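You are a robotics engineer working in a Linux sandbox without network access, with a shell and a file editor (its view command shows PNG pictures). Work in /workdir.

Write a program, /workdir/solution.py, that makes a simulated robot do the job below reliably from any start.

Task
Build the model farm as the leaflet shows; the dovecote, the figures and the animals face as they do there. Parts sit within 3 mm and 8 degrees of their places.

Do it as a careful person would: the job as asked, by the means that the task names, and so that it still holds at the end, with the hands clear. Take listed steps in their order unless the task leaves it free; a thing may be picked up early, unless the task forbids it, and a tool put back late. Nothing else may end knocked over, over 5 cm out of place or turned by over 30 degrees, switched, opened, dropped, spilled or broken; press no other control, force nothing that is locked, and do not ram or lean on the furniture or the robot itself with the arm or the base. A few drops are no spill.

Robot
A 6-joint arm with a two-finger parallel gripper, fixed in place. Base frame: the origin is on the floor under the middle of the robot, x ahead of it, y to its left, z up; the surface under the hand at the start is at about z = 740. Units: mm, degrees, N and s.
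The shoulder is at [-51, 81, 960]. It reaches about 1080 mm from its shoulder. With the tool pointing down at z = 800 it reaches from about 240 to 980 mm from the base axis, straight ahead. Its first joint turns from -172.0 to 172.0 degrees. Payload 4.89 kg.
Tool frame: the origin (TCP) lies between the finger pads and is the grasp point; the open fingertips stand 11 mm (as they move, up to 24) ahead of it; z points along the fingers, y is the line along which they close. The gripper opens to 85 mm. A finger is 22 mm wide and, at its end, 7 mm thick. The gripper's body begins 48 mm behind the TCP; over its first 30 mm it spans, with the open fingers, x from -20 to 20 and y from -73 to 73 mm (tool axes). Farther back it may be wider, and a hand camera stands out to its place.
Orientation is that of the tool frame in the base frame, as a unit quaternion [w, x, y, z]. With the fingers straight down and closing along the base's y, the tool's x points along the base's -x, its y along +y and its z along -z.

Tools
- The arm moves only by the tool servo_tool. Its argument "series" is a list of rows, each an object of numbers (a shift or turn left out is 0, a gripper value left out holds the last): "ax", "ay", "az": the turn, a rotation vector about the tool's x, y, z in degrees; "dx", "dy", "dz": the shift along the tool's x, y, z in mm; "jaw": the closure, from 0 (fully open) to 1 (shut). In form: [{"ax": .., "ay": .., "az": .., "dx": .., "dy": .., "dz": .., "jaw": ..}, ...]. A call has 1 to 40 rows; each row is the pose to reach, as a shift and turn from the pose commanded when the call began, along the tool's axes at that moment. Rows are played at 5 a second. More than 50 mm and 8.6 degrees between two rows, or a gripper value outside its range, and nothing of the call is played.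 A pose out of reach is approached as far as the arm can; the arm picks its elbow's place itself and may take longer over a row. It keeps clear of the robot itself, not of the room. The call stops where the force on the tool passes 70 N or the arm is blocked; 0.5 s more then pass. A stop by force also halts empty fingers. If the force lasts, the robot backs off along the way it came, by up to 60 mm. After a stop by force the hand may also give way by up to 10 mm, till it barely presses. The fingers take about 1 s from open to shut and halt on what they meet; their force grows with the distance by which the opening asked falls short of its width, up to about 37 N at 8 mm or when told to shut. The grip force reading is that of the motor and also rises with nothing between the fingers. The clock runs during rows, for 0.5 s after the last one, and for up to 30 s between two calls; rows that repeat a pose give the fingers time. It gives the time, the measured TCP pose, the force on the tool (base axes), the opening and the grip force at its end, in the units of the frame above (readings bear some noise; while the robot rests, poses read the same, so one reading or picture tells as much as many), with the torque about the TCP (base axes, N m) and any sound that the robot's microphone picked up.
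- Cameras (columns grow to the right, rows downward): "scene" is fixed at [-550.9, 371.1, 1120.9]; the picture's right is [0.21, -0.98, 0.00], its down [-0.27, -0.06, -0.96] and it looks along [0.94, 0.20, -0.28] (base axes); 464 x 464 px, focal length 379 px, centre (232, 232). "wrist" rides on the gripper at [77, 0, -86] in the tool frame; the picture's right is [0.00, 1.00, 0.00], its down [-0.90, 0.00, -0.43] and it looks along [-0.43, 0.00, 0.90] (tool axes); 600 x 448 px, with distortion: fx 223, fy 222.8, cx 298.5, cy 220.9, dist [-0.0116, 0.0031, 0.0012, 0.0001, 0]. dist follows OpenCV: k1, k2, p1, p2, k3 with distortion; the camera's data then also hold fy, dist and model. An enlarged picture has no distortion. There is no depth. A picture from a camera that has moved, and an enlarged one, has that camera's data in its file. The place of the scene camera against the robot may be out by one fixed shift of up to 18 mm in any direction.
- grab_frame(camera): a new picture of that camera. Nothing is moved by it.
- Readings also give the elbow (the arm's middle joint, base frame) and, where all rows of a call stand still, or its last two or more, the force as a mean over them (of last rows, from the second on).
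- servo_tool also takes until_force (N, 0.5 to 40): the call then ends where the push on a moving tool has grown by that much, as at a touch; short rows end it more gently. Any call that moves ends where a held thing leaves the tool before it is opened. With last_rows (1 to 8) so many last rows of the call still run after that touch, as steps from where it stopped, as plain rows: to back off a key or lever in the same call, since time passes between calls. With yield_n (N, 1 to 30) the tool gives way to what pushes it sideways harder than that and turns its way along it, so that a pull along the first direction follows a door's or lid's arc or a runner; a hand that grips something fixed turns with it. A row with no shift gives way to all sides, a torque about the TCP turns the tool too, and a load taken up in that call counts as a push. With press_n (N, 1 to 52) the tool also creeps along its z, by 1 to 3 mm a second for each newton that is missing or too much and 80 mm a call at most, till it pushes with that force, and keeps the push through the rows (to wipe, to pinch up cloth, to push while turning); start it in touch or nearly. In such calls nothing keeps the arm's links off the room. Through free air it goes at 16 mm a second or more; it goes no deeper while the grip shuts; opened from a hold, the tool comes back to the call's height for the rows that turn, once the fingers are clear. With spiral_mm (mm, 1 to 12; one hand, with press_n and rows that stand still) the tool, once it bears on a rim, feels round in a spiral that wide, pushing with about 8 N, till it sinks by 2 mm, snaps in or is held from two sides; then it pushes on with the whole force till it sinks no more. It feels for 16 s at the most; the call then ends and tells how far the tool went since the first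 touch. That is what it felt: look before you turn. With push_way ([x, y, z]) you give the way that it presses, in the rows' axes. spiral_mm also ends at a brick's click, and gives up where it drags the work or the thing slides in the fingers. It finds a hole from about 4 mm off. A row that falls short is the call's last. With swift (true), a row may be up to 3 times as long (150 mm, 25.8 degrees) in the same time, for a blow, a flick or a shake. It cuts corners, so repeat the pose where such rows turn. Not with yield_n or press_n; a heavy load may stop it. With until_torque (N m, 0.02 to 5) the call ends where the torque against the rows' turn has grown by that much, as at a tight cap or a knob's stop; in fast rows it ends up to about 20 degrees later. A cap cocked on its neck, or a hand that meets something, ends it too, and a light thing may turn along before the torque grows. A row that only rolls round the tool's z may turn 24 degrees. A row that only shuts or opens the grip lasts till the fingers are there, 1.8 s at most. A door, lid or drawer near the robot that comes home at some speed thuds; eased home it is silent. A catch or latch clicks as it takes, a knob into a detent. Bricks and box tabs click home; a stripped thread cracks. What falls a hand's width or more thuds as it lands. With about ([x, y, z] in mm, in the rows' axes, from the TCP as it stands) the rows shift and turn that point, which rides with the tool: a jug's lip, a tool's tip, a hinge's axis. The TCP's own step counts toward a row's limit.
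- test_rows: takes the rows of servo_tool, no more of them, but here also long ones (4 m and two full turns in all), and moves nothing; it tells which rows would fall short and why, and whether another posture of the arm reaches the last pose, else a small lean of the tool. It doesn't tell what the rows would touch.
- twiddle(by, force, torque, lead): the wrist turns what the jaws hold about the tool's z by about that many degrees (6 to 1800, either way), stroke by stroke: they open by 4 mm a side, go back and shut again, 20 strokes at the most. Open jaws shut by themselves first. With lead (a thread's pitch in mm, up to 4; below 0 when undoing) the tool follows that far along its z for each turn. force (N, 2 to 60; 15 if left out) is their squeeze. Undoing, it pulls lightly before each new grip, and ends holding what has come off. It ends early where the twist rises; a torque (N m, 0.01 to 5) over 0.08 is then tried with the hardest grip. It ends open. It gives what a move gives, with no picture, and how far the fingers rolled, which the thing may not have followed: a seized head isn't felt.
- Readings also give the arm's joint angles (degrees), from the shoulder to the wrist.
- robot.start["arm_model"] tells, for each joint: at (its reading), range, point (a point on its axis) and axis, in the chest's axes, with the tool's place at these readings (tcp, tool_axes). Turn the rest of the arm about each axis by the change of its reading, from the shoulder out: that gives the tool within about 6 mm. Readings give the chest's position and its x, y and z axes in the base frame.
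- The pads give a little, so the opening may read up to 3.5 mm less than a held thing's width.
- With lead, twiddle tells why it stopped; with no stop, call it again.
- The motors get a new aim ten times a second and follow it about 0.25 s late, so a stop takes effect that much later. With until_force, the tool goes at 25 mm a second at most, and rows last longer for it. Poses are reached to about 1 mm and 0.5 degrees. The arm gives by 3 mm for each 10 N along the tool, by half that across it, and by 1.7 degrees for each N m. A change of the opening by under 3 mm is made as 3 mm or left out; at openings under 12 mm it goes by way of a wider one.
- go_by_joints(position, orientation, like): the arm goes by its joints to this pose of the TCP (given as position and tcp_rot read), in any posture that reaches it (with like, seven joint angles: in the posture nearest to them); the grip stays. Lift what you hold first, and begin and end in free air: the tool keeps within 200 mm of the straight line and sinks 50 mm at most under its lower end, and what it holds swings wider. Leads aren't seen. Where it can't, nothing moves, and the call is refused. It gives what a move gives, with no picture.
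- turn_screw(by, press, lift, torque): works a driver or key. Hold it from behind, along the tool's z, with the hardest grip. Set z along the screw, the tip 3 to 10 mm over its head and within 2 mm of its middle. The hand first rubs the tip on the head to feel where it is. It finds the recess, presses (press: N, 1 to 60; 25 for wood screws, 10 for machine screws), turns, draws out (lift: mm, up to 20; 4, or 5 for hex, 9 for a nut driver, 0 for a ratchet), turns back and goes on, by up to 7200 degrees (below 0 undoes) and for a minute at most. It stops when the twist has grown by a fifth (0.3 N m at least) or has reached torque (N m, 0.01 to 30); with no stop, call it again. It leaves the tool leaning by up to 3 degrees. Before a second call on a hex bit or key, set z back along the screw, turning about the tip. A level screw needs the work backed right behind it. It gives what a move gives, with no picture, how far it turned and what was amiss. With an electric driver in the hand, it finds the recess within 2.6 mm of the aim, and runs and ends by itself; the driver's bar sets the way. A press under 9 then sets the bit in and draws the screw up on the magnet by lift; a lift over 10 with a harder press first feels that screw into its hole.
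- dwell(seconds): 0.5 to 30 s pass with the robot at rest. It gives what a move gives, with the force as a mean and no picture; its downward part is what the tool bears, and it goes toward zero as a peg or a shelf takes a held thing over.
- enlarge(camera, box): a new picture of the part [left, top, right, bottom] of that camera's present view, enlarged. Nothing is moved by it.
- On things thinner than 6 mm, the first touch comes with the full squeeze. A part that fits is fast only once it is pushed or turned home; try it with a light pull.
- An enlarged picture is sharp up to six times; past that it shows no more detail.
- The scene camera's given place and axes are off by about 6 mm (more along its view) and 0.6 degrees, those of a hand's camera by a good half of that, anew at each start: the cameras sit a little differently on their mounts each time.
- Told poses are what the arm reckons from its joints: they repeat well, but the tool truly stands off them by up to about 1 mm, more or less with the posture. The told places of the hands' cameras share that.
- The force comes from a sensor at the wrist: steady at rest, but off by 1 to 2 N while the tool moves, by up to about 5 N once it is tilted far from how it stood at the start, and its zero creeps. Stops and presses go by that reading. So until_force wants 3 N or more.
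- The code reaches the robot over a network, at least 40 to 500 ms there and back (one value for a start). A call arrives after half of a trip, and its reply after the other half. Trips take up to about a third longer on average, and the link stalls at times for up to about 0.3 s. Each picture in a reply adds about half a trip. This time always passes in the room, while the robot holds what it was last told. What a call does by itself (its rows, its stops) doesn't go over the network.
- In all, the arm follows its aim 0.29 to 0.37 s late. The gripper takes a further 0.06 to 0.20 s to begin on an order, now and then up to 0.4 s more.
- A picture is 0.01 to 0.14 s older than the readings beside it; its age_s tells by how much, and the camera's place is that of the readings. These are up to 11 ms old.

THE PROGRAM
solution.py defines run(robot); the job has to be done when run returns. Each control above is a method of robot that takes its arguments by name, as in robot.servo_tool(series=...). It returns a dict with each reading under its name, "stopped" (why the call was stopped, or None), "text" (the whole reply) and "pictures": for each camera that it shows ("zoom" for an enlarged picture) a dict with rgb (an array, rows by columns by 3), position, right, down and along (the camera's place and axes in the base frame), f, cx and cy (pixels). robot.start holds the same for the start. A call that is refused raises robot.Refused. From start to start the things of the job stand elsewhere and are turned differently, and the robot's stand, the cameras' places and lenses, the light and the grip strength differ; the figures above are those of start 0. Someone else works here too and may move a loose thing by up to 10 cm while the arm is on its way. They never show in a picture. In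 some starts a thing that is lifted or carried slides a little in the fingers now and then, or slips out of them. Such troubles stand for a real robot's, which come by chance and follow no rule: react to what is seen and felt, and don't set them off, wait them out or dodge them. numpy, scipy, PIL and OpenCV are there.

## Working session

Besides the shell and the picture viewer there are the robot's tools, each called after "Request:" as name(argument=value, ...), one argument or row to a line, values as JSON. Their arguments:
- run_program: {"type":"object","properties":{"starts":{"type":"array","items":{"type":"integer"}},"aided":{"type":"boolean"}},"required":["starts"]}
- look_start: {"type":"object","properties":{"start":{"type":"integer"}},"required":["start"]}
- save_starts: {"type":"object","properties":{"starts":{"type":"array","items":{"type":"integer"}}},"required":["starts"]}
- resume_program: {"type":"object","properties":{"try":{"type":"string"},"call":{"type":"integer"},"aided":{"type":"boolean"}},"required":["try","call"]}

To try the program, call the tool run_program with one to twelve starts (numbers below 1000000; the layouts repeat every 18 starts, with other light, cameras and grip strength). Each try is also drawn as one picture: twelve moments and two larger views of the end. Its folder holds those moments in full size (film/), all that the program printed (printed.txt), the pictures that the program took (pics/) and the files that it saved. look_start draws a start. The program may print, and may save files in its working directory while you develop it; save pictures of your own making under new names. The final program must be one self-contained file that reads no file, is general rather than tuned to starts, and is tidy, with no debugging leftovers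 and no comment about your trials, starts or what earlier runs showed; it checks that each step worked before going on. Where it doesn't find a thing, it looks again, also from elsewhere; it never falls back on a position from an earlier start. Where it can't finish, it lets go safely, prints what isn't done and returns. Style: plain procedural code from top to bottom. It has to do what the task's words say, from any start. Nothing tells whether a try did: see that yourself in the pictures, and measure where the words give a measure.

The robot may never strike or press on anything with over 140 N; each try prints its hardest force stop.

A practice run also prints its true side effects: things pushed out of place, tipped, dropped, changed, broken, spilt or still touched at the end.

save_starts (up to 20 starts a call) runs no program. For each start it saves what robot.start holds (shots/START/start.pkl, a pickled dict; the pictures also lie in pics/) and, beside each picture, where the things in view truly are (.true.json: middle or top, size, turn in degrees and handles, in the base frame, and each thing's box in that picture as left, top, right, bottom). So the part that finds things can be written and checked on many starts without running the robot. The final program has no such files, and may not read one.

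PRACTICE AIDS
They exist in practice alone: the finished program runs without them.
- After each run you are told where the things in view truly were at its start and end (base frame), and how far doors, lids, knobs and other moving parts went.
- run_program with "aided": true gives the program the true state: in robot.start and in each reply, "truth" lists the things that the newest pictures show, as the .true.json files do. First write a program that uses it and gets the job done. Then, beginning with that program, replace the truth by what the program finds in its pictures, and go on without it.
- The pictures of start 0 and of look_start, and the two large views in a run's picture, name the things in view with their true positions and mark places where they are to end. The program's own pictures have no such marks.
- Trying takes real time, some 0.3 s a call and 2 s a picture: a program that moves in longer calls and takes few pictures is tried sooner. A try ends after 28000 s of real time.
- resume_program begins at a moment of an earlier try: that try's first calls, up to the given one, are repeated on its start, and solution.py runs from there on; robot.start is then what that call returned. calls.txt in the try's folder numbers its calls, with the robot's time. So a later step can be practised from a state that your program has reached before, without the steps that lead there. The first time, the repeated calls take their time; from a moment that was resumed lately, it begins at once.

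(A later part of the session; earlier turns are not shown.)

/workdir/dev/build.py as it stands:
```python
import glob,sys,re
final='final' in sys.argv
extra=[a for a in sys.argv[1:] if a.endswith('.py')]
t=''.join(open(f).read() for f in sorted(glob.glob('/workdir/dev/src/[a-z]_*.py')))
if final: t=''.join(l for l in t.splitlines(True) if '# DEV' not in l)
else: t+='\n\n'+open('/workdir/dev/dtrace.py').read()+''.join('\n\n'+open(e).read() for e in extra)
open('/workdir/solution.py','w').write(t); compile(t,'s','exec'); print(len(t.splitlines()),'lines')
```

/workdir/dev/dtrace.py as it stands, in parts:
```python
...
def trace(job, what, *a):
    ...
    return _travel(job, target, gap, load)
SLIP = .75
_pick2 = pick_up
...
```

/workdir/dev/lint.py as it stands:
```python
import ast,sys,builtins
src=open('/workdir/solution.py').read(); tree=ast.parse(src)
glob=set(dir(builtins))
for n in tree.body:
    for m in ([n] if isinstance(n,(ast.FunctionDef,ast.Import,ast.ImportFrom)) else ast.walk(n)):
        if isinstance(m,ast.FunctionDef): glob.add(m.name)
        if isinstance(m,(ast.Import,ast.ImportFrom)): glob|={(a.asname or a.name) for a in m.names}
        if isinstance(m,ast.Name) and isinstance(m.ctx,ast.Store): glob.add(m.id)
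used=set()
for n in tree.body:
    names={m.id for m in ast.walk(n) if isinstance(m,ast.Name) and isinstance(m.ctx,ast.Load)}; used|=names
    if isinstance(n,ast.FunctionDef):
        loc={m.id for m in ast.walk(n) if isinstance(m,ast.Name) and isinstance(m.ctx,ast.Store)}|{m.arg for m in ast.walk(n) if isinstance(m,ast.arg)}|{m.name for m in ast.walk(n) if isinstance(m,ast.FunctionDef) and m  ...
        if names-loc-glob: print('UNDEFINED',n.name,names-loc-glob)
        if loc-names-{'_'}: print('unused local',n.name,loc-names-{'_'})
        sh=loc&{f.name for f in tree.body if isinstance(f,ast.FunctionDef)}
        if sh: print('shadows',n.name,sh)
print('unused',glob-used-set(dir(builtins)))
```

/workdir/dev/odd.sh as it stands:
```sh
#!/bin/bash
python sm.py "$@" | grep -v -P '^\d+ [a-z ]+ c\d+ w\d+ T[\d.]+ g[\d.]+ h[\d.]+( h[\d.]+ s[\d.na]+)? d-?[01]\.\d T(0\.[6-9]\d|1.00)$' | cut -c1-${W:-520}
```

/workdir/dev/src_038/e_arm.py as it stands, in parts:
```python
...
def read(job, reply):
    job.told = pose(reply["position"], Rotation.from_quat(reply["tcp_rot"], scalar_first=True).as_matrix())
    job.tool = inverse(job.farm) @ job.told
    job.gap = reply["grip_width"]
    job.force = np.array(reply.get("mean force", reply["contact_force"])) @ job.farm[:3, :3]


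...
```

```bash
cd /workdir/dev; W=420 ./odd.sh 039; grep -h "narrowed\|note shut\|STAGED" ../runs/039_*/trace.txt | cut -c1-200; python fin.py ../runs/039_* | cut -c1-250
```

```text
== 039
[805s real 905 cpu 82] note STAGED 22.93 -1.28 21 15
[822s real 921 cpu 82] note narrowed 21 15.6
[824s real 923 cpu 82] note shut 15.6 [-4.62  0.   19.46] [21.22 20.7  20.07 19.42 19.23 18.81 18.26 17.67 17.23 16.68 16.25 15.36 14.72 13.5  12.4  11.15]
[917s real 1018 cpu 89] note STAGED 16.74 4.09 24 22
[934s real 1032 cpu 90] note narrowed 24 22.4
[936s real 1033 cpu 90] note shut 22.4 [ 2.99  0.   15.72] [23.95 23.95 23.95 23.95 23.95 23.93 23.46 22.88 22.42 21.95 21.34 21.02 20.43 19.86 19.34 18.94]
[705s real 752 cpu 84] note STAGED 20.48 -5.1 21 16
[731s real 772 cpu 84] note narrowed 21 15.5
[732s real 773 cpu 84] note shut 15.5 [-3.49  0.   19.69] [21.11 20.64 20.06 19.42 19.14 18.42 18.14 17.56 16.98 16.51 15.95 15.36 14.35 13.18 11.91 10.95]
[979s real 1040 cpu 101] note STAGED 21.1 -4.93 19 14
[994s real 1057 cpu 101] note narrowed 19 13.2
[996s real 1058 cpu 101] note shut 13.2 [ 6.72  0.   18.84] [19.09 18.99 18.91 18.8  18.72 18.64 18.57 18.45 18.39 18.21 13.94 13.94 13.94 13.94 13.94 13.94]
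[1128s real 1243 cpu 110] note STAGED 14.56 9.67 19 19
[890s real 960 cpu 83] note STAGED 12.56 -7.28 21 18
[916s real 978 cpu 83] note narrowed 21 18.4
[918s real 979 cpu 83] note shut 18.4 [-1.39  0.    9.9 ] [21.22 20.7  20.07 19.42 19.23 18.81 18.26 17.67 17.23 16.55 16.25 15.36 14.35 13.5  12.34 11.02]
[971s real 1035 cpu 86] note STAGED 14.84 7.03 24 23
[1096s real 1215 cpu 91] note STAGED 11.13 9.53 19 19
[1193s real 1376 cpu 96] note STAGED 11.14 3.72 19 19
[828s real 893 cpu 83] note STAGED 20.03 7.14 24 21
[846s real 906 cpu 83] note narrowed 24 21.1
[848s real 907 cpu 83] note shut 21.1 [ 2.77  0.   19.81] [23.95 23.95 23.95 23.95 23.95 23.67 23.18 22.6  22.02 21.43 21.02 20.54 20.   19.59 19.06 18.54]
[983s real 1047 cpu 91] note STAGED 17.69 9.41 14 14
[1106s real 1244 cpu 99] note STAGED 22.69 4.8 19 18
039_start4508 16 [('y donkey', 2.1, 0, -45.0)]
039_start4513 16 [('y donkey', 2.3, 0, -45.0)]
039_start5405 16 [('l canopy', 2.6, 6, 135.0), ('y donkey', 1.9, 0, -45.0)]
039_start5414 16 [('y donkey', 3.1, 0, -45.0)]Traceback (most recent call last):
  File "/workdir/dev/sm.py", line 5, in <module>
    for l in open(f'/workdir/runs/{run}/trace.txt'):
             ~~~~^^^^^^^^^^^^^^^^^^^^^^^^^^^^^^^^^^
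FileNotFoundError: [Errno 2] No such file or directory: '/workdir/runs/039/trace.txt'
```

```bash
cd /workdir/dev; cat fin.py; W=420 ./odd.sh 039_start5414 039_start5405 039_start4508 039_start4513
```

```text
# final true state of aided runs against the places (frame fitted to the parts that sit tight)
import pickle,glob,sys,numpy as np
P={'long barn wall':[(-75,70,799)],'short barn wall':[(-134,39,799),(-16,39,799)],'barn post':[(-134,-3,798),(-16,-3,798)],'clay donkey':[(-75,25,790)],'barn beam':[(-75,-3,831)],'barn roof':[(-75,35,857)],'dovecote foot':[(80,45,792)],'dovecote loft':[(80,45,839)],'dovecote roof':[(80,45,879)],'brass finial':[(80,45,912)],'model cypress':[(27,62,817),(132,55,817)],'model well':[(50,-48,778)],'well canopy':[(50,-48,808)],'clay shepherd':[(-127,-58,796)]}
c=np.cos(np.pi/4); R=np.array([[c,-c],[c,c]])
for d in sys.argv[1:]:
    fs=sorted(glob.glob(d+'/v/*.pkl')); last={}
    for f in fs[-4:]:
        tr=pickle.load(open(f,'rb'))['truth'] or []
        for n in {t['name'] for t in tr}:
            ts=[t for t in tr if t['name']==n]
            if len(ts)>=len(last.get(n,[])): last[n]=ts
    if 'dovecote foot' not in last: continue
    o=R@last['dovecote foot'][0]['centre'][:2]-(80,45); rows=[]
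    for n,ts in last.items():
        for t in ts:
            if n in P: p=np.r_[R@t['centre'][:2]-o,t['centre'][2]]; rows.append((n,min([p-q for q in P[n]],key=np.linalg.norm),t['tilt'],t['yaw']))
            else: rows.append((n,None,t['tilt'],t['yaw']))
    m=np.median([r[1] for r in rows if r[1] is not None],0)*(1,1,0)
    print(d.split('/')[-1],len(rows),[(n[-8:],None if e is None else round(float(np.linalg.norm(e-m)),1),t,y) for n,e,t,y in rows if e is None or np.linalg.norm(e-m)>1.6 or t>1 or (n[:4]=='clay' or n[-4:] in('foot','loft')) and abs(y+45)>3])
== 039_start5414
 <note plate 0.97 [ 0. -0.01 0.01] -0.03> <barn roof> <barn roof 0.94 [-305. -120. -0.] t0 y180>
172 short wall c1 w12 T1.00 g12.1 h0.92 h0.92 s1.00 d3.1 PR2.9 T1.00
290 post c2 w14 T1.00 g13.9 h0.90 h0.85 s1.00 d4.1 PR-0.6 T0.89
364 donkey HOP c28 w48 T0.99 g50.5 h0.93
570 canopy HOP c27 w40 T0.94 g40.0 h0.95
673 dovecote roof c3 w56 T0.02 <dovecote roof -1.00 [ 80. 45. 104.] t0 y-0> <dovecote roof 1.20 [ 221. -174. -0.] t0 y2>
828 cypress c4 w24 <note STAGED 20.03 7.14 24 21> T0.90 g21.1 <note narrowed 24 21.1> <note shut 21.1 [ 2.77 0. 19.81] [23.95 23.95 23.95 23.95 23.95 23.67 23.18 22.6 22.02 21.43 21.02 20.54 20. 19.59 19.06 18.54]> H#360:0.32>0.79[6,3,-12d]
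899 cypress c5 w24 T0.89 g24.5 h0.74 h0.74 s0.94 d3.0 PR3.0 T0.83
983 shepherd c4 w14 <note STAGED 17.69 9.41 14 14> T0.92 g0.0 <shepherd 1.04 [211. -20. 0.] t0 y-0>
1014 shepherd c4 w19 T0.92 g19.2 h0.69 h0.69 s0.92 d12.7 PR12.6 d23.1 GA13.1 h0.84 h0.85 s0.95 d9.9 SP0.1 T0.83
1106 hen keeper c1 w19 <note STAGED 22.69 4.8 19 18> T0.84 g18.3 h0.61 h0.60 s0.88 d33.0 d33.1 GA23.1 h0.68 <1166 lost hen keeper 0.35 0.63> <hen keeper 0.10 [117. -52. 15.] t13 y-0> <hen keeper 1.08 [ 6. -141. 0.] t0 y-150>
== 039_start5405
296 long wall c1 w12 T0.99 g12.0 h0.96 h0.77 s0.87 d6.3 PR6.2 d16.2 GA6.2 h0.96 h0.96 s0.88 d-0.0 T1.00
519 barn roof c3 w18 T0.83 g18.0 h0.59 h0.61 s1.00 d4.6 PR4.5 d12.0 GA5.0 h0.73 h0.74 s1.00 d-0.1 T0.85
652 canopy c12 w40 T0.97 g38.0 h0.96 h0.96 s1.00 d-0.2 T0.91 <note straighten -3.59 1.56> s0.81 T0.96 <note straighten 3.43 1.56> s0.74 T0.92 <note straighten 3.52 1.56> s0.83 T0.94 <note straighten 3.56 1.56> s0.81 T0.94 <note straighten -3.42 1.56> s0.81 T0.93
805 dovecote roof c3 w56 T0.99 g56.0 h0.86 h0.87 s1.00 d2.6 PR1.6 T0.99
890 cypress c10 w21 <note STAGED 12.56 -7.28 21 18> T0.90 g18.4 <note narrowed 21 18.4> <note shut 18.4 [-1.39 0. 9.9 ] [21.22 20.7 20.07 19.42 19.23 18.81 18.26 17.67 17.23 16.55 16.25 15.36 14.35 13.5 12.34 11.02]> H#378:0.44>0.83[3,-0,6d] h0.63 s1.00 d14.7 d25.1 GA15.1 H#387:0.36>0.84[0,-0,7d] d0.4 T0.91
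971 cypress c4 w24 <note STAGED 14.84 7.03 24 23> T0.94 g22.8 h0.62 h0.63 s0.90 d24.2 d24.7 GA14.7 H#413:0.52>0.78[2,-1,-9d] h0.86 s0.94 d1.7 PR1.3 T0.90
1096 shepherd c4 w19 <note STAGED 11.13 9.53 19 19> T0.89 g18.8 H#445:0.62>0.83[2,8,-9d] h0.81 s0.95 d3.6 PR3.4 d21.6 GA11.6 H#455:0.40>0.83[2,-1,-11d] h0.85 s0.95 d1.5 PR1.2 T0.83
1193 hen keeper c1 w19 <note STAGED 11.14 3.72 19 19> T0.89 g18.8 H#486:0.60>0.80[-0,12,-6d] h0.84 s0.98 d-0.1 d21.7 GA11.7 H#495:0.41>0.81[-1,-0,-4d] h0.84 s0.98 d-0.3 T0.81
== 039_start4508
199 short wall HOP c25 w75 T0.95 g74.8 h0.94
345 post c2 w14 T1.00 g14.0 h0.90 h0.85 s1.00 d8.4 PR0.5 T0.94
544 canopy c16 w40 T0.98 g39.6 h0.91 h0.96 s1.00 d14.0 d14.6 GA0.6 h0.91 h0.93 s1.00 d13.6 d14.3 GA0.3 h0.91 h0.91 s1.00 d14.0 d13.6 d14.1 d13.8 d13.8 d13.3 d13.9 d13.8 d13.8 d13.2 d13.8 d13.7 d13.8 d14.2 GA0.2 H#322:0.85>0.95[1,1,-2d] h0.95 s0.96 d13.8 d0.4 T0.93
805 cypress c12 w21 <note STAGED 22.93 -1.28 21 15> T0.88 g15.6 <note narrowed 21 15.6> <note shut 15.6 [-4.62 0. 19.46] [21.22 20.7 20.07 19.42 19.23 18.81 18.26 17.67 17.23 16.68 16.25 15.36 14.72 13.5 12.4 11.15]> h0.77
867 cypress c12 w21 T0.90 g21.2 H#415:0.60>0.84[0,3,-0d] h0.69 snan d-2.6 T0.89
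917 cypress c4 w24 <note STAGED 16.74 4.09 24 22> T0.90 g22.4 <note narrowed 24 22.4> <note shut 22.4 [ 2.99 0. 15.72] [23.95 23.95 23.95 23.95 23.95 23.93 23.46 22.88 22.42 21.95 21.34 21.02 20.43 19.86 19.34 18.94]> H#432:0.48>0.84[6,-3,-7d] h0.83
987 cypress c5 w24 T0.91 g24.1 h0.78 h0.72 s0.97 d8.7 PR0.1 T0.90
== 039_start4513
163 short wall c1 w12 T0.99 g12.0 h0.94 h0.94 s0.91 d5.3 PR-0.2 T1.00
280 post c2 w14 T0.97 g14.0 h0.89 h0.90 s1.00 d4.0 PR0.3 T1.00
539 canopy c13 w40 T0.83 g40.0 h0.88 h0.91 s0.80 d0.9 <note plate 0.91 [ 0.11 -0.14 -0. ] -0.01> T0.93
705 cypress c10 w21 <note STAGED 20.48 -5.1 21 16> T0.93 g15.5 <note narrowed 21 15.5> <note shut 15.5 [-3.49 0. 19.69] [21.11 20.64 20.06 19.42 19.14 18.42 18.14 17.56 16.98 16.51 15.95 15.36 14.35 13.18 11.91 10.95]> H#310:0.52>0.71[15,3,-7d] <764 lost cypress 0.25 0.12> <cypress 0.31 [28. 60. 15.] t13 y0> <cypress 1.20 [ 6. -146. 13.] t89 y106>
781 cypress c10 w21 T0.91 g21.1 h0.67 h0.69 snan d9.9 d10.2 GA0.2 H#348:0.63>0.80[3,1,-2d] h0.60 snan d0.2 T0.94
858 cypress HOP c24 w24 T0.83 g24.4 h0.61
896 cypress c4 w24 T0.87 g24.4 h0.75 h0.77 s1.00 d8.9 PR0.3 T0.84
979 shepherd c4 w19 <note STAGED 21.1 -4.93 19 14> T0.91 g13.2 <note narrowed 19 13.2> <note shut 13.2 [ 6.72 0. 18.84] [19.09 18.99 18.91 18.8 18.72 18.64 18.57 18.45 18.39 18.21 13.94 13.94 13.94 13.94 13.94 13.94]> H#408:0.53>0.84[-1,-0,4d]
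1037 shepherd c3 w19 T0.95 g19.2 h0.83 h0.87 s1.00 d8.1 PR-0.1 T0.82
1074 flower seller c4 w14 T0.86 g13.2 h0.82 h0.84 s0.95 d0.8 <note plate 0.87 [ 0.12 0.26 -0. ] -0.09> T0.78
1128 hen keeper c1 w19 <note STAGED 14.56 9.67 19 19> T0.91 g18.3 H#477:0.53>0.77[-1,8,-9d] h0.77 s1.00 d16.7 PR16.2 d26.1 GA16.1 h0.70 <1193 lost hen keeper 0.4 0.76> <hen keeper 0.10 [113. -52. 15.] t13 y-0> <hen keeper 1.02 [ 7. -141. 2.] t0 y-151>
```

```bash
cd /workdir/dev; cat > /tmp/c.py <<'EOF'
import pickle,glob,sys,re,numpy as np
np.set_printoptions(precision=2, suppress=True, linewidth=200)
c=np.cos(np.pi/4); R=np.array([[c,-c],[c,c]])
for d in sys.argv[1:]:
    L=open(d+'/trace.txt').read().split('\n')
    i0=max(i for i,l in enumerate(L) if 'PLAN canopy True' in l)
    i1=min(i for i,l in enumerate(L) if 'PLAN' in l and i>i0)
    print(d)
    for l in L[i0:i1+8]:
        m=re.match(r'  snap (\d+)',l)
        if m:
            tr=pickle.load(open(f'{d}/v/{int(m[1]):04d}.pkl','rb'))['truth'] or []
            t={x['name']:x for x in tr}
            if 'well canopy' in t and 'model well' in t:
                a,b=t['well canopy'],t['model well']
                print('    TRUTH',m[1], R@(np.array(a['centre'])-b['centre'])[:2], a['centre'][2], a['tilt'], a['yaw'])
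        elif l.startswith('  mv'):
            if 'jaw' in l or 'until' in l: print(l[:170])
        else: print(l[:150])
EOF
python /tmp/c.py ../runs/039_start5405
```

```text
../runs/039_start5405
[652s real 707 cpu 69] PLAN canopy True 12.5 40 16 [  0.   -20.99  45.35] y [-1. -0. -0.] z [ 0.    0.71 -0.71] from [ 405.43 -227.14    1.82] to [ 50
    TRUTH 267 [ 342.95 -154.86] 758.0 77 162.0
[659s real 713 cpu 70] there canopy 0.97 [ 0.3  -0.87 -0.01] [-0.    0.   -0.28]
  mv t=662.5 at [ 386.18 -190.39   35.32] err [-0.46  0.18 -0.01] [ 0.08 -0.15 -0.17] F [-1.63  0.07 -0.1 ] gap 57.2 0.1 {'until_force': 5}  
  mv t=664.9 at [ 387.38 -193.15   32.52] err [-0.24 -0.65  0.56] [ 0.08 -0.15 -0.17] F [-1.55  0.06 -0.22] gap 57.2 0.0 {'until_force': 5}  
  mv t=667.0 at [ 387.24 -192.58   32.82] err [0. 0. 0.] [0. 0. 0.] F [-1.41 -0.39  0.93] gap 38.0 30.6 {'jaw': 0}  
[667s real 719 cpu 70] gripped canopy True 40 38.0
    TRUTH 273 [0.71 2.12] 846.0 0 135.0
[675s real 729 cpu 70] held canopy 0 0.96 0.96 [ 0.34 -0.13  0.26] [ 0.04 -0.58  0.06] HELD [0.0, -0.7086, -0.7056, 16.739, -1.0, 0.0, 0.0, 0.0, 0.0, 
  mv t=677.8 at [ 50.39 -70.3   96.22] err [ 0.52 -0.54 -0.83] [ 0.02  0.   -0.35] F [-0.22  2.3  -0.33] gap 38.0 30.3 {'until_force': 4}  
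    TRUTH 275 [0.71 0.71] 831.0 1 135.0
[678s real 732 cpu 70] held canopy 0 0.96 0.96 [0.01 0.09 0.09] [-0.07 -0.27 -0.  ] HELD [0.001, -0.7157, -0.6984, 16.5945, -1.0, -0.0012, -0.0002, -0
[678s real 732 cpu 70] seat [1.] [-0.78 -0.12 -0.02] -0.01
  mv t=686.6 at [ 49.4  -70.16  73.92] err [ 0.22 -0.23  4.33] [0.06 0.07 0.3 ] F [-0.22  2.33  0.7 ] gap 38.0 30.3 {'until_force': 4} stopped in row 30: the force on the
[687s real 739 cpu 70] down -0.2
  mv t=688.5 at [ 49.4  -70.16  74.02] err [0. 0. 0.] [0. 0. 0.] F [-0.24  2.13 -0.22] gap 46.4 0.0 {'jaw': np.int64(46)}  
    TRUTH 280 [ 0.   -1.41] 809.0 4 135.0
[691s real 744 cpu 70] plate [0.91] [-0.23 -0.17 -0.  ] 0.05
[691s real 744 cpu 70] there canopy 0.91 [ 0.23  0.01 -0.1 ] [ 3.59  0.   -0.04]
[691s real 744 cpu 70] note straighten -3.59 1.56
    TRUTH 282 [ 0.   -1.41] 809.0 4 135.0
[696s real 749 cpu 70] seat [0.81] [-0.89  0.46 -0.  ] -0.02
  mv t=700.1 at [ 48.94 -45.97  91.92] err [-0.17  0.47 -0.13] [-0.13 -0.32 -0.08] F [-0.42  0.14 -0.5 ] gap 40.4 0.1 {'until_force': 5}  
  mv t=702.3 at [ 48.73 -46.19  87.92] err [-0.38  0.26 -0.13] [-0.13 -0.32 -0.08] F [-0.58  0.34 -0.58] gap 40.4 0.0 {'until_force': 5}  
  mv t=704.5 at [ 48.73 -46.19  88.02] err [0. 0. 0.] [0. 0. 0.] F [-0.55  0.37 -0.48] gap 21.6 31.0 {'jaw': 0}  
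  mv t=706.5 at [ 48.73 -46.19  88.02] err [0. 0. 0.] [0. 0. 0.] F [-0.53  0.32 -0.63] gap 40.0 0.1 {'jaw': np.int64(40)}  
    TRUTH 288 [0.   1.41] 809.0 3 135.0
[709s real 759 cpu 70] plate [1.] [-0.34 -0.07  0.  ] -0.07
[709s real 759 cpu 70] there canopy 0.96 [-0.6  -0.02 -0.16] [-3.43 -0.   -0.34]
[709s real 759 cpu 70] note straighten 3.43 1.56
    TRUTH 290 [0.   1.41] 809.0 3 135.0
[712s real 762 cpu 70] seat [0.74] [1.79 0.17 0.01] -0.05
  mv t=715.2 at [ 51.49 -48.94  91.92] err [-0.31 -0.01 -0.14] [ 0.15  0.06 -0.12] F [-0.49 -0.07 -0.6 ] gap 40.0 0.0 {'until_force': 5}  
  mv t=717.4 at [ 51.77 -48.94  88.72] err [-0.02 -0.01  0.66] [ 0.15  0.06 -0.12] F [-0.38  0.18 -0.58] gap 40.0 0.0 {'until_force': 5}  
  mv t=719.7 at [ 51.77 -48.94  88.82] err [0. 0. 0.] [0. 0. 0.] F [-0.39  0.25 -0.48] gap 21.6 30.6 {'jaw': 0}  
  mv t=721.7 at [ 51.28 -49.01  87.62] err [0. 0. 0.] [0. 0. 0.] F [-0.12  0.16 -0.44] gap 40.0 0.0 {'jaw': np.int64(40)}  
    TRUTH 296 [0.   1.41] 809.0 4 135.0
[724s real 775 cpu 70] plate [0.8] [-0.59 -0.32  0.  ] -0.0
[724s real 775 cpu 70] there canopy 0.92 [-0.67  0.03 -0.17] [-3.52 -0.03 -0.13]
[724s real 775 cpu 71] note straighten 3.52 1.56
    TRUTH 298 [0.   1.41] 809.0 4 135.0
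[727s real 778 cpu 71] seat [0.83] [-0.78  0.03 -0.  ] -0.11
  mv t=730.4 at [ 49.01 -49.3   92.32] err [-0.2   0.17  0.27] [ 0.15  0.06 -0.18] F [-0.57 -0.14 -0.7 ] gap 40.0 0.1 {'until_force': 5}  
  mv t=732.8 at [ 49.3  -49.58  88.22] err [ 0.08 -0.11  0.17] [-0.36  0.03 -0.18] F [-0.13  0.06 -0.74] gap 40.0 0.0 {'until_force': 5}  
  mv t=734.9 at [ 49.23 -49.51  88.12] err [0. 0. 0.] [0. 0. 0.] F [-0.11  0.04 -0.76] gap 22.0 31.1 {'jaw': 0}  
  mv t=736.9 at [ 49.23 -49.51  88.22] err [0. 0. 0.] [0. 0. 0.] F [-0.08 -0.02 -0.73] gap 40.0 0.0 {'jaw': np.int64(40)}  
    TRUTH 304 [0.   1.41] 809.0 4 135.0
[739s real 792 cpu 71] plate [1.] [-0.31 -0.17  0.  ] -0.06
[739s real 792 cpu 71] there canopy 0.94 [-0.5   0.1  -0.14] [-3.56 -0.03  0.21]
[739s real 792 cpu 71] note straighten 3.56 1.56
    TRUTH 306 [0.   1.41] 809.0 4 135.0
[742s real 794 cpu 71] seat [0.81] [-0.86 -0.05  0.  ] -0.13
  mv t=745.4 at [ 48.73 -49.72  91.72] err [-0.4   0.23 -0.33] [-0.13 -0.32 -0.19] F [-0.42  0.28 -0.5 ] gap 40.0 0.1 {'until_force': 5}  
  mv t=747.5 at [ 48.8  -49.93  87.92] err [-0.33  0.02 -0.13] [0.3  0.12 0.32] F [-0.34  0.17 -0.71] gap 40.0 0.0 {'until_force': 5}  
  mv t=749.7 at [ 48.8  -49.93  88.02] err [0. 0. 0.] [0. 0. 0.] F [-0.28  0.2  -0.54] gap 21.6 30.5 {'jaw': 0}  
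  mv t=751.6 at [ 48.8  -49.93  88.02] err [0. 0. 0.] [0. 0. 0.] F [-0.23  0.14 -0.67] gap 40.0 0.0 {'jaw': np.int64(40)}  
    TRUTH 312 [ 0.   -1.41] 809.0 3 135.0
[754s real 805 cpu 71] plate [1.] [-0.44 -0.09  0.  ] -0.0
[754s real 806 cpu 71] there canopy 0.94 [-0.57  0.49 -0.15] [ 3.42 -0.02  0.05]
[754s real 806 cpu 71] note straighten -3.42 1.56
    TRUTH 314 [ 0.   -1.41] 809.0 3 135.0
[756s real 808 cpu 71] seat [0.81] [0.64 0.15 0.01] -0.05
  mv t=760.2 at [ 50.85 -46.32  91.62] err [ 0.21  0.03 -0.44] [ 0.19  0.17 -0.11] F [ 0.14  0.14 -0.7 ] gap 40.0 0.1 {'until_force': 5}  
  mv t=762.4 at [ 50.92 -46.4   88.52] err [ 0.28 -0.04  0.46] [-0.13 -0.32 -0.11] F [ 0.01 -0.01 -0.61] gap 40.0 0.0 {'until_force': 5}  
  mv t=764.5 at [ 51.06 -46.39  88.52] err [0. 0. 0.] [0. 0. 0.] F [-0.02  0.05 -0.5 ] gap 21.6 30.9 {'jaw': 0}  
  mv t=766.5 at [ 51.06 -46.39  88.52] err [0. 0. 0.] [0. 0. 0.] F [-0.07  0.03 -0.5 ] gap 40.0 0.1 {'jaw': np.int64(40)}  
    TRUTH 320 [0.   1.41] 809.0 4 135.0
[769s real 820 cpu 71] plate [0.84] [-0.59 -0.09  0.  ] -0.01
[769s real 820 cpu 71] there canopy 0.93 [-0.6   0.48 -0.15] [-3.64 -0.04  0.09]
[769s real 822 cpu 74] PLAN dovecote loft True 1.02 48 16 [ 0.   -0.2  37.32] y [0. 1. 0.] z [ 0.  0. -1.] from [ 200.08 -149.84    0.01] to [80. 45. 
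    TRUTH 322 [0.   1.41] 809.0 4 135.0
[775s real 828 cpu 74] there dovecote loft 0.99 [-0.2  -0.33  0.  ] [ 0.   -0.01 -0.12]
  mv t=778.8 at [ 199.51 -150.03   41.22] err [-0.38  0.34 -0.11] [-0.21  0.1  -0.12] F [ 0.07 -0.07 -0.5 ] gap 64.0 0.2 {'until_force': 5}  
  mv t=781.0 at [ 199.51 -150.31   37.32] err [-0.38  0.06 -0.01] [-0.21  0.1  -0.12] F [-0.18  0.34 -0.45] gap 64.0 0.2 {'until_force': 5}  
  mv t=783.3 at [ 199.51 -150.31   37.42] err [0. 0. 0.] [0. 0. 0.] F [-0.04  0.48 -0.26] gap 48.0 29.8 {'jaw': 0}  
[783s real 835 cpu 74] gripped dovecote loft True 48 48.0
```

```bash
cd /workdir/dev; sed -n '/^def well/,/^def cypress/p' src/b_parts.py; sed -n '/^def canopy/,/^def /p' src/b_parts.py; cat src/d_see.py
```

```text
def well():
    return ([box(STONE, (38, 38, 32)), opening(BLACK, 16.1, (0, 0, 32))]
            + [opening(BLACK, 5.8, (x, 0, 32)) for x in (-13.9, 14.0)])


def canopy():
    return ([lathe(BLACK, [(1.5, 0), (2.2, 1.5), (2.2, 42)], (x, 0, 0), 12) for x in (-14.0, 14.0)]
            + [rod(WALNUT, (-13, 0, 31.3), (13, 0, 31.2), 2.7), box(WALNUT, (37.1, 16.8, 9), (0, 0, 40.6)),
               gable(TILE, 40, 22, 49.4, 57)])


def cypress():
def canopy():
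    return ([lathe(BLACK, [(1.5, 0), (2.2, 1.5), (2.2, 42)], (x, 0, 0), 12) for x in (-14.0, 14.0)]
            + [rod(WALNUT, (-13, 0, 31.3), (13, 0, 31.2), 2.7), box(WALNUT, (37.1, 16.8, 9), (0, 0, 40.6)),
               gable(TILE, 40, 22, 49.4, 57)])


def cypress():


# ---------------------------------------------------------------------------------------------------------- pictures

def make_view(picture):
    """A picture with its camera's pose as told (base frame); place_view() puts it into the farm's frame.

    light holds the picture without its gamma: blur does not shift the edges in that.
    """
    rgb = np.ascontiguousarray(picture["rgb"], np.uint8)
    axes = Rotation.from_matrix(np.array([picture["right"], picture["down"], picture["along"]]).T).as_matrix()
    return SimpleNamespace(told=pose(picture["position"], axes), told_f=picture["f"],
                           centre=np.array([picture["cx"], picture["cy"]]) - .5,
                           rgb=rgb, light=(rgb / np.float32(255)) ** 2.2, edges=None, size=np.array(rgb.shape[1::-1]))


def place_view(view, farm, mount):
    """farm is the farm's pose in the base frame; mount is the camera's error: shift, turn and zoom in percent."""
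    view.pose = inverse(farm) @ view.told @ nudge(mount)
    view.eye, view.f = view.pose[:3, 3], view.told_f * (1 + mount[6] / 100)
    return view


def project(view, points):
    local = (points - view.eye) @ view.pose[:3, :3]
    return view.centre + view.f * local[..., :2] / np.maximum(local[..., 2:], 1)


def in_frame(view, pixels, margin=1):
    return ((pixels >= margin) & (pixels <= view.size - 1 - margin)).all(-1)


def sample(image, pixels):
    """The image's values at an array of pixels, rows by columns by 2."""
    pixels = np.clip(pixels, -9, 9999).astype(np.float32)
    return cv2.remap(image, pixels[..., 0], pixels[..., 1], cv2.INTER_LINEAR, borderMode=cv2.BORDER_REPLICATE)


def in_sight(view, points, others):
    """Which points lie in the picture and behind none of the others, given as (shape, pose, swell)."""
    clear = in_frame(view, project(view, points), 3)
    if not clear.any():
        return clear
    middle = points.mean(0)
    extent = np.linalg.norm(points - middle, axis=1).max()
    way = view.eye - middle
    for shape, T, swell in others:
        offset = apply(T, shape.middle) - middle
        aside = offset - way * np.clip(offset @ way / (way @ way), 0, 1)
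        if np.linalg.norm(aside) < shape.radius + extent + 3 and clear.any():
            back = inverse(T)
            clear[clear] = ~hidden(shape, apply(back, points[clear]), apply(back, view.eye), swell)
    return clear


def facing_edges(shape, eye):
    """The numbers of the rim samples that make an edge for this eye, and which of all samples are contours."""
    rim = shape.rim
    left, right = (rim.left * (eye - rim.at)).sum(1), (rim.right * (eye - rim.at)).sum(1)
    return np.flatnonzero((left * right < 0) | (rim.sharp & (left > 0))), left * right < 0


def outline(shape, T, view, others, most=500):
    """The numbers of the rim samples that should show as edges, and which of these are contours."""
    chosen, contour = facing_edges(shape, apply(inverse(T), view.eye))
    chosen = chosen[:most][in_sight(view, apply(T, shape.rim.at[chosen[:most]]), [(shape, T, -.05)] + others)]
    return chosen, contour[chosen]


def edge_frames(view, points, ways):
    """For points on edges: their pixels, the edges' normals in the picture and the pixels per mm."""
    pixels = project(view, points)
    along = unit(project(view, points + ways * .1) - pixels)
    return pixels, along[:, ::-1] * (1, -1), view.f / ((points - view.eye) @ view.pose[:3, 2])


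def find_edges(view, pixels, normals, reach):
    """Looks across each expected edge, up to reach pixels; gives the offset and the contrast of the edge found."""
    steps = np.arange(-np.ceil(reach) - 3, np.ceil(reach) + 3.1, .5)
    line = pixels[:, None] + normals[:, None] * steps[:, None]
    sideways = normals[:, None, ::-1] * (1.5, -1.5)
    light = np.mean([sample(view.light, line + k * sideways) for k in (-1, 0, 1)], axis=0)
    colours = light ** (1 / 2.2)
    slope, contrast = (np.linalg.norm(ndimage.gaussian_filter1d(profile, 1.6, axis=1, order=1, mode="nearest"), axis=2)
                       for profile in (light, colours))
    contrast = 2 * contrast[:, 1:-1] / (colours.mean((1, 2))[:, None] + .1)
    before, here, after = slope[:, :-2], slope[:, 1:-1], slope[:, 2:]
    peaks = (here >= before) & (here > after) & (np.abs(steps[1:-1]) <= reach + .5)
    merit = peaks * np.sqrt(contrast) * np.exp(-(steps[1:-1] / reach) ** 2)
    best = np.arange(len(pixels)), merit.argmax(1)
    curve = np.minimum(before[best] - 2 * here[best] + after[best], -1e-9)
    offset = steps[1:-1][best[1]] + np.clip(.25 * (before[best] - after[best]) / curve, -.25, .25)
    return offset, contrast[best] * peaks[best]


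def fit_pose(shape, T, views, others, reaches=(2, 1.5, 1, .7, .5), slack=None, around=None):
    """Moves a shape till its edges lie on those in the views. Gives its pose and each view's share of matched edges.

    reaches are the search ranges of the rounds in mm. slack says how far the shape is expected to lie from T, as
    shifts and turns along the axes of the pose around.
    """
    around = pose(apply(T, shape.middle)) if around is None else around
    slack = np.array((10, 10, 10, 20, 20, 20) if slack is None else slack, float)
    start, step, shares = inverse(around) @ T, np.zeros(6), []
    for reach in reaches:
        rates, misses, weights, shares = [], [], [], []
        for view in views:
            chosen, contour = outline(shape, T, view, others + view.hand)
            if len(chosen) < 8:
                shares.append(np.nan)
                continue
            points = apply(T, shape.rim.at[chosen])
            pixels, normals, scale = edge_frames(view, points, shape.rim.way[chosen] @ T[:3, :3].T)
            offset, contrast = find_edges(view, pixels, normals, max(1.5, reach * scale.mean()))
            moved = [around @ nudge(step + .01 * e) @ start for e in np.eye(6)]
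            rates.append(np.array([((project(view, apply(M, shape.rim.at[chosen])) - pixels) * normals).sum(1) * 100
                                   for M in moved]).T / scale[:, None])
            misses.append(offset / scale)
            trust = np.clip(contrast / .06 - .15, 0, 1)
            weight = np.where(contour, 1, .5) * np.minimum(1, scale.mean() / 3)
            weights.append(trust * weight)
            hit = np.abs(offset) < np.maximum(1, .45 * scale)
            shares.append(float(np.average(hit * np.minimum(1, trust * 3), weights=weight)))
        if not rates:
            break
        rates, misses, weights = np.vstack(rates), np.concatenate(misses), np.concatenate(weights)
        change = np.zeros(6)
        for width in (reach, .6 * reach, .4 * reach, .35 * reach):
            w = weights / (1 + ((misses - rates @ change) / width) ** 2) ** 2
            change = np.linalg.solve(rates.T @ (rates * w[:, None]) + np.diag(slack ** -2.),
                                     rates.T @ (w * misses) - step / slack ** 2)
        step = step + change
        T = around @ nudge(step) @ start
    return T, np.array(shares)


def mean_share(shares, unseen=.5):
    """The mean over the views that showed the shape, or a stand-in if none did."""
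    return np.nanmean(shares) if np.isfinite(shares).any() else unseen
```

```bash
cd /workdir/dev; sed -i 's/^SLIP = .75/SLIP = 0/' dtrace.py; python build.py final; grep -n "DEV\|trace\|INJECT\|SLIP\|open(" ../solution.py; python lint.py; awk 'length>120' ../solution.py; diff final_031.py ../solution.py; wc ../solution.py
```

```text
2130 lines
unused {'run'}
1625c1625,1626
<     """Checks each known part that two or more of the views show; one that is not where it was counts as lost."""
---
>     """Checks each known part that two or more of the views show, from the last step back; one that is not where it
>     was counts as lost. The barn's roof in its place vouches for the parts that it covers."""
1627c1628
<     for part in [part for part in job.parts if part.pose is not None]:
---
>     for part in [part for part in job.parts[::-1] if part.pose is not None]:
1630a1632,1633
>         elif part.kind.build is barn_roof and any(part is sitter(job, place) for place in job.places):
>             break
1756c1759
<     job.hold = job.gap
---
>     job.burden, job.hold = part.kind, job.gap
1789a1793,1799
> def pad_widths(job, poses, count):
>     """How wide the held part is between the pads in each of these poses, going by so many points of its surface."""
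>     x, y, z = spread(poses, job.burden.body.skin.at[:count]).T
>     padded = (np.abs(x) < 11) & (np.abs(z - finger_tip(job.gap) + PAD / 2) < PAD / 2)
>     return np.where(padded, y, -99).max(0) - np.where(padded, y, 99).min(0)
> 
> 
1791c1801,1810
<     return job.gap > max(job.hold - 3.5, 1.5)
---
>     """Tells whether the part is still between the fingers. If they have closed further, they get time to shut; a part
>     that stops them has slid to where it is that much thinner."""
>     if job.gap < job.hold - 1.5:
>         set_jaw(job, 0)
>         drops = np.arange(0, 60, 2)
>         poses = np.array([pose(drop * sinking(job)) for drop in drops]) @ job.held
>         widths = pad_widths(job, poses, 5000)
>         job.held = poses[np.argmin(np.abs(widths[0] - widths - job.hold + job.gap) + .08 * drops)]
>         job.hold = job.gap
>     return job.gap > 1.5
1811c1830
<     shifts = np.array([pose((x, 0, z)) for x in range(-24, 25, 3) for z in range(-3, 58, 3)])
---
>     shifts = np.array([pose((x, 0, z)) for x in range(-24, 25, 3) for z in range(-12, 58, 3)])
1813,1815c1832
<     x, y, z = spread(poses, kind.body.skin.at[:600]).T
<     padded = (np.abs(x) < 11) & (np.abs(z - finger_tip(job.gap) + PAD / 2) < PAD / 2)
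<     poses = poses[np.abs(np.where(padded, y, -99).max(0) - np.where(padded, y, 99).min(0) - job.gap) < 3]
---
>     poses = poses[np.abs(pad_widths(job, poses, 600) - job.gap) < 3]
1851c1868,1871
<     before, load = job.held, apply(job.held, kind.cloud)
---
>     before = job.held
>     if not holding(job) or distance(kind, before, job.held) > FAR:
>         return False
>     load = apply(job.held, kind.cloud)
1970,1981c1990,2005
<     """Stands the leaning canopy upright in its holes, by a pinch across its eaves."""
<     grips = part.kind.grips
<     map_heights(job, part)
<     costs = room_cost(job, place.pose @ grips.tools, grips.widths, {16: 0})[0] + grips.flaws
<     costs[(np.abs(grips.tools[:, 1, 1]) < .99) | (grips.widths < 20)] = np.inf
<     grip, gap = grips.tools[costs.argmin()], grips.widths[costs.argmin()] + 18
<     if np.isfinite(costs).any() and hover(job, place.pose @ grip, gap):
<         view = picture_of(job, part.kind, place.pose, 24)
<         grasp(job, see_seat(job, place, part.pose, view)[1] @ place.pose @ grip)
<         let_go(job, gap)
<         part.pose = place.pose
<         check_place(job, part)
---
>     """Stands the canopy upright if it leans in its holes, by a pinch across its eaves. Its feet then stand off to the
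>     other side, so the pinch aims beyond the middle, and farther each time that it leans the same way."""
>     grips, sides = part.kind.grips, []
>     while len(sides) < 5 and part is sitter(job, place) and angle(part.pose[:3, 2], Z) > 3:
>         sides.append(np.sign(part.pose[1, 2]))
>         map_heights(job, part)
>         costs = room_cost(job, place.pose @ grips.tools, grips.widths, {16: 0})[0] + grips.flaws
>         costs[(np.abs(grips.tools[:, 1, 1]) < .99) | (grips.widths < 20)] = np.inf
>         tool = place.pose @ pose(-sides[-1] * (.7 + .4 * sides.count(sides[-1])) * Y) @ grips.tools[costs.argmin()]
>         gap = grips.widths[costs.argmin()] + 18
>         if np.isfinite(costs).any() and hover(job, tool, gap):
>             view = picture_of(job, part.kind, place.pose, 24)
>             grasp(job, see_seat(job, place, part.pose, view)[1] @ tool)
>             let_go(job, gap)
>             part.pose = place.pose
>             check_place(job, part)
2002,2004c2026,2027
<     for _ in range(4):
<         if part.kind.build is canopy and part is sitter(job, place) and angle(part.pose[:3, 2], Z) > 3:
<             straighten(job, part, place)
---
>     if part.kind.build is canopy:
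>         straighten(job, part, place)
2020a2044,2047
> def blocks(part, place):
>     return gaps(place.kind.body, apply(inverse(place.pose) @ part.pose, part.kind.cloud)).min() < 0
> 
> 
2046c2073,2074
<     if not (sitter(job, place) or shift_one(job, fallen, place) or shift_one(job, due, place)):
---
>     free = not any(blocks(part, place) for part in fallen)
>     if not (sitter(job, place) or shift_one(job, fallen, place) or free and shift_one(job, due, place)):
2062c2090
<                           furniture=solid(furniture()), hold=0, held=None, stand=None,
---
>                           furniture=solid(furniture()), burden=None, held=None, hold=0, stand=None,
  2130  14695 108076 ../solution.py
```

```bash
cd /workdir/dev; cp ../solution.py final_040.py; cp -r src src_040; md5sum ../solution.py
```

```text
e5939a72bc89aa05eb7b15f3c34f4033  ../solution.py
```

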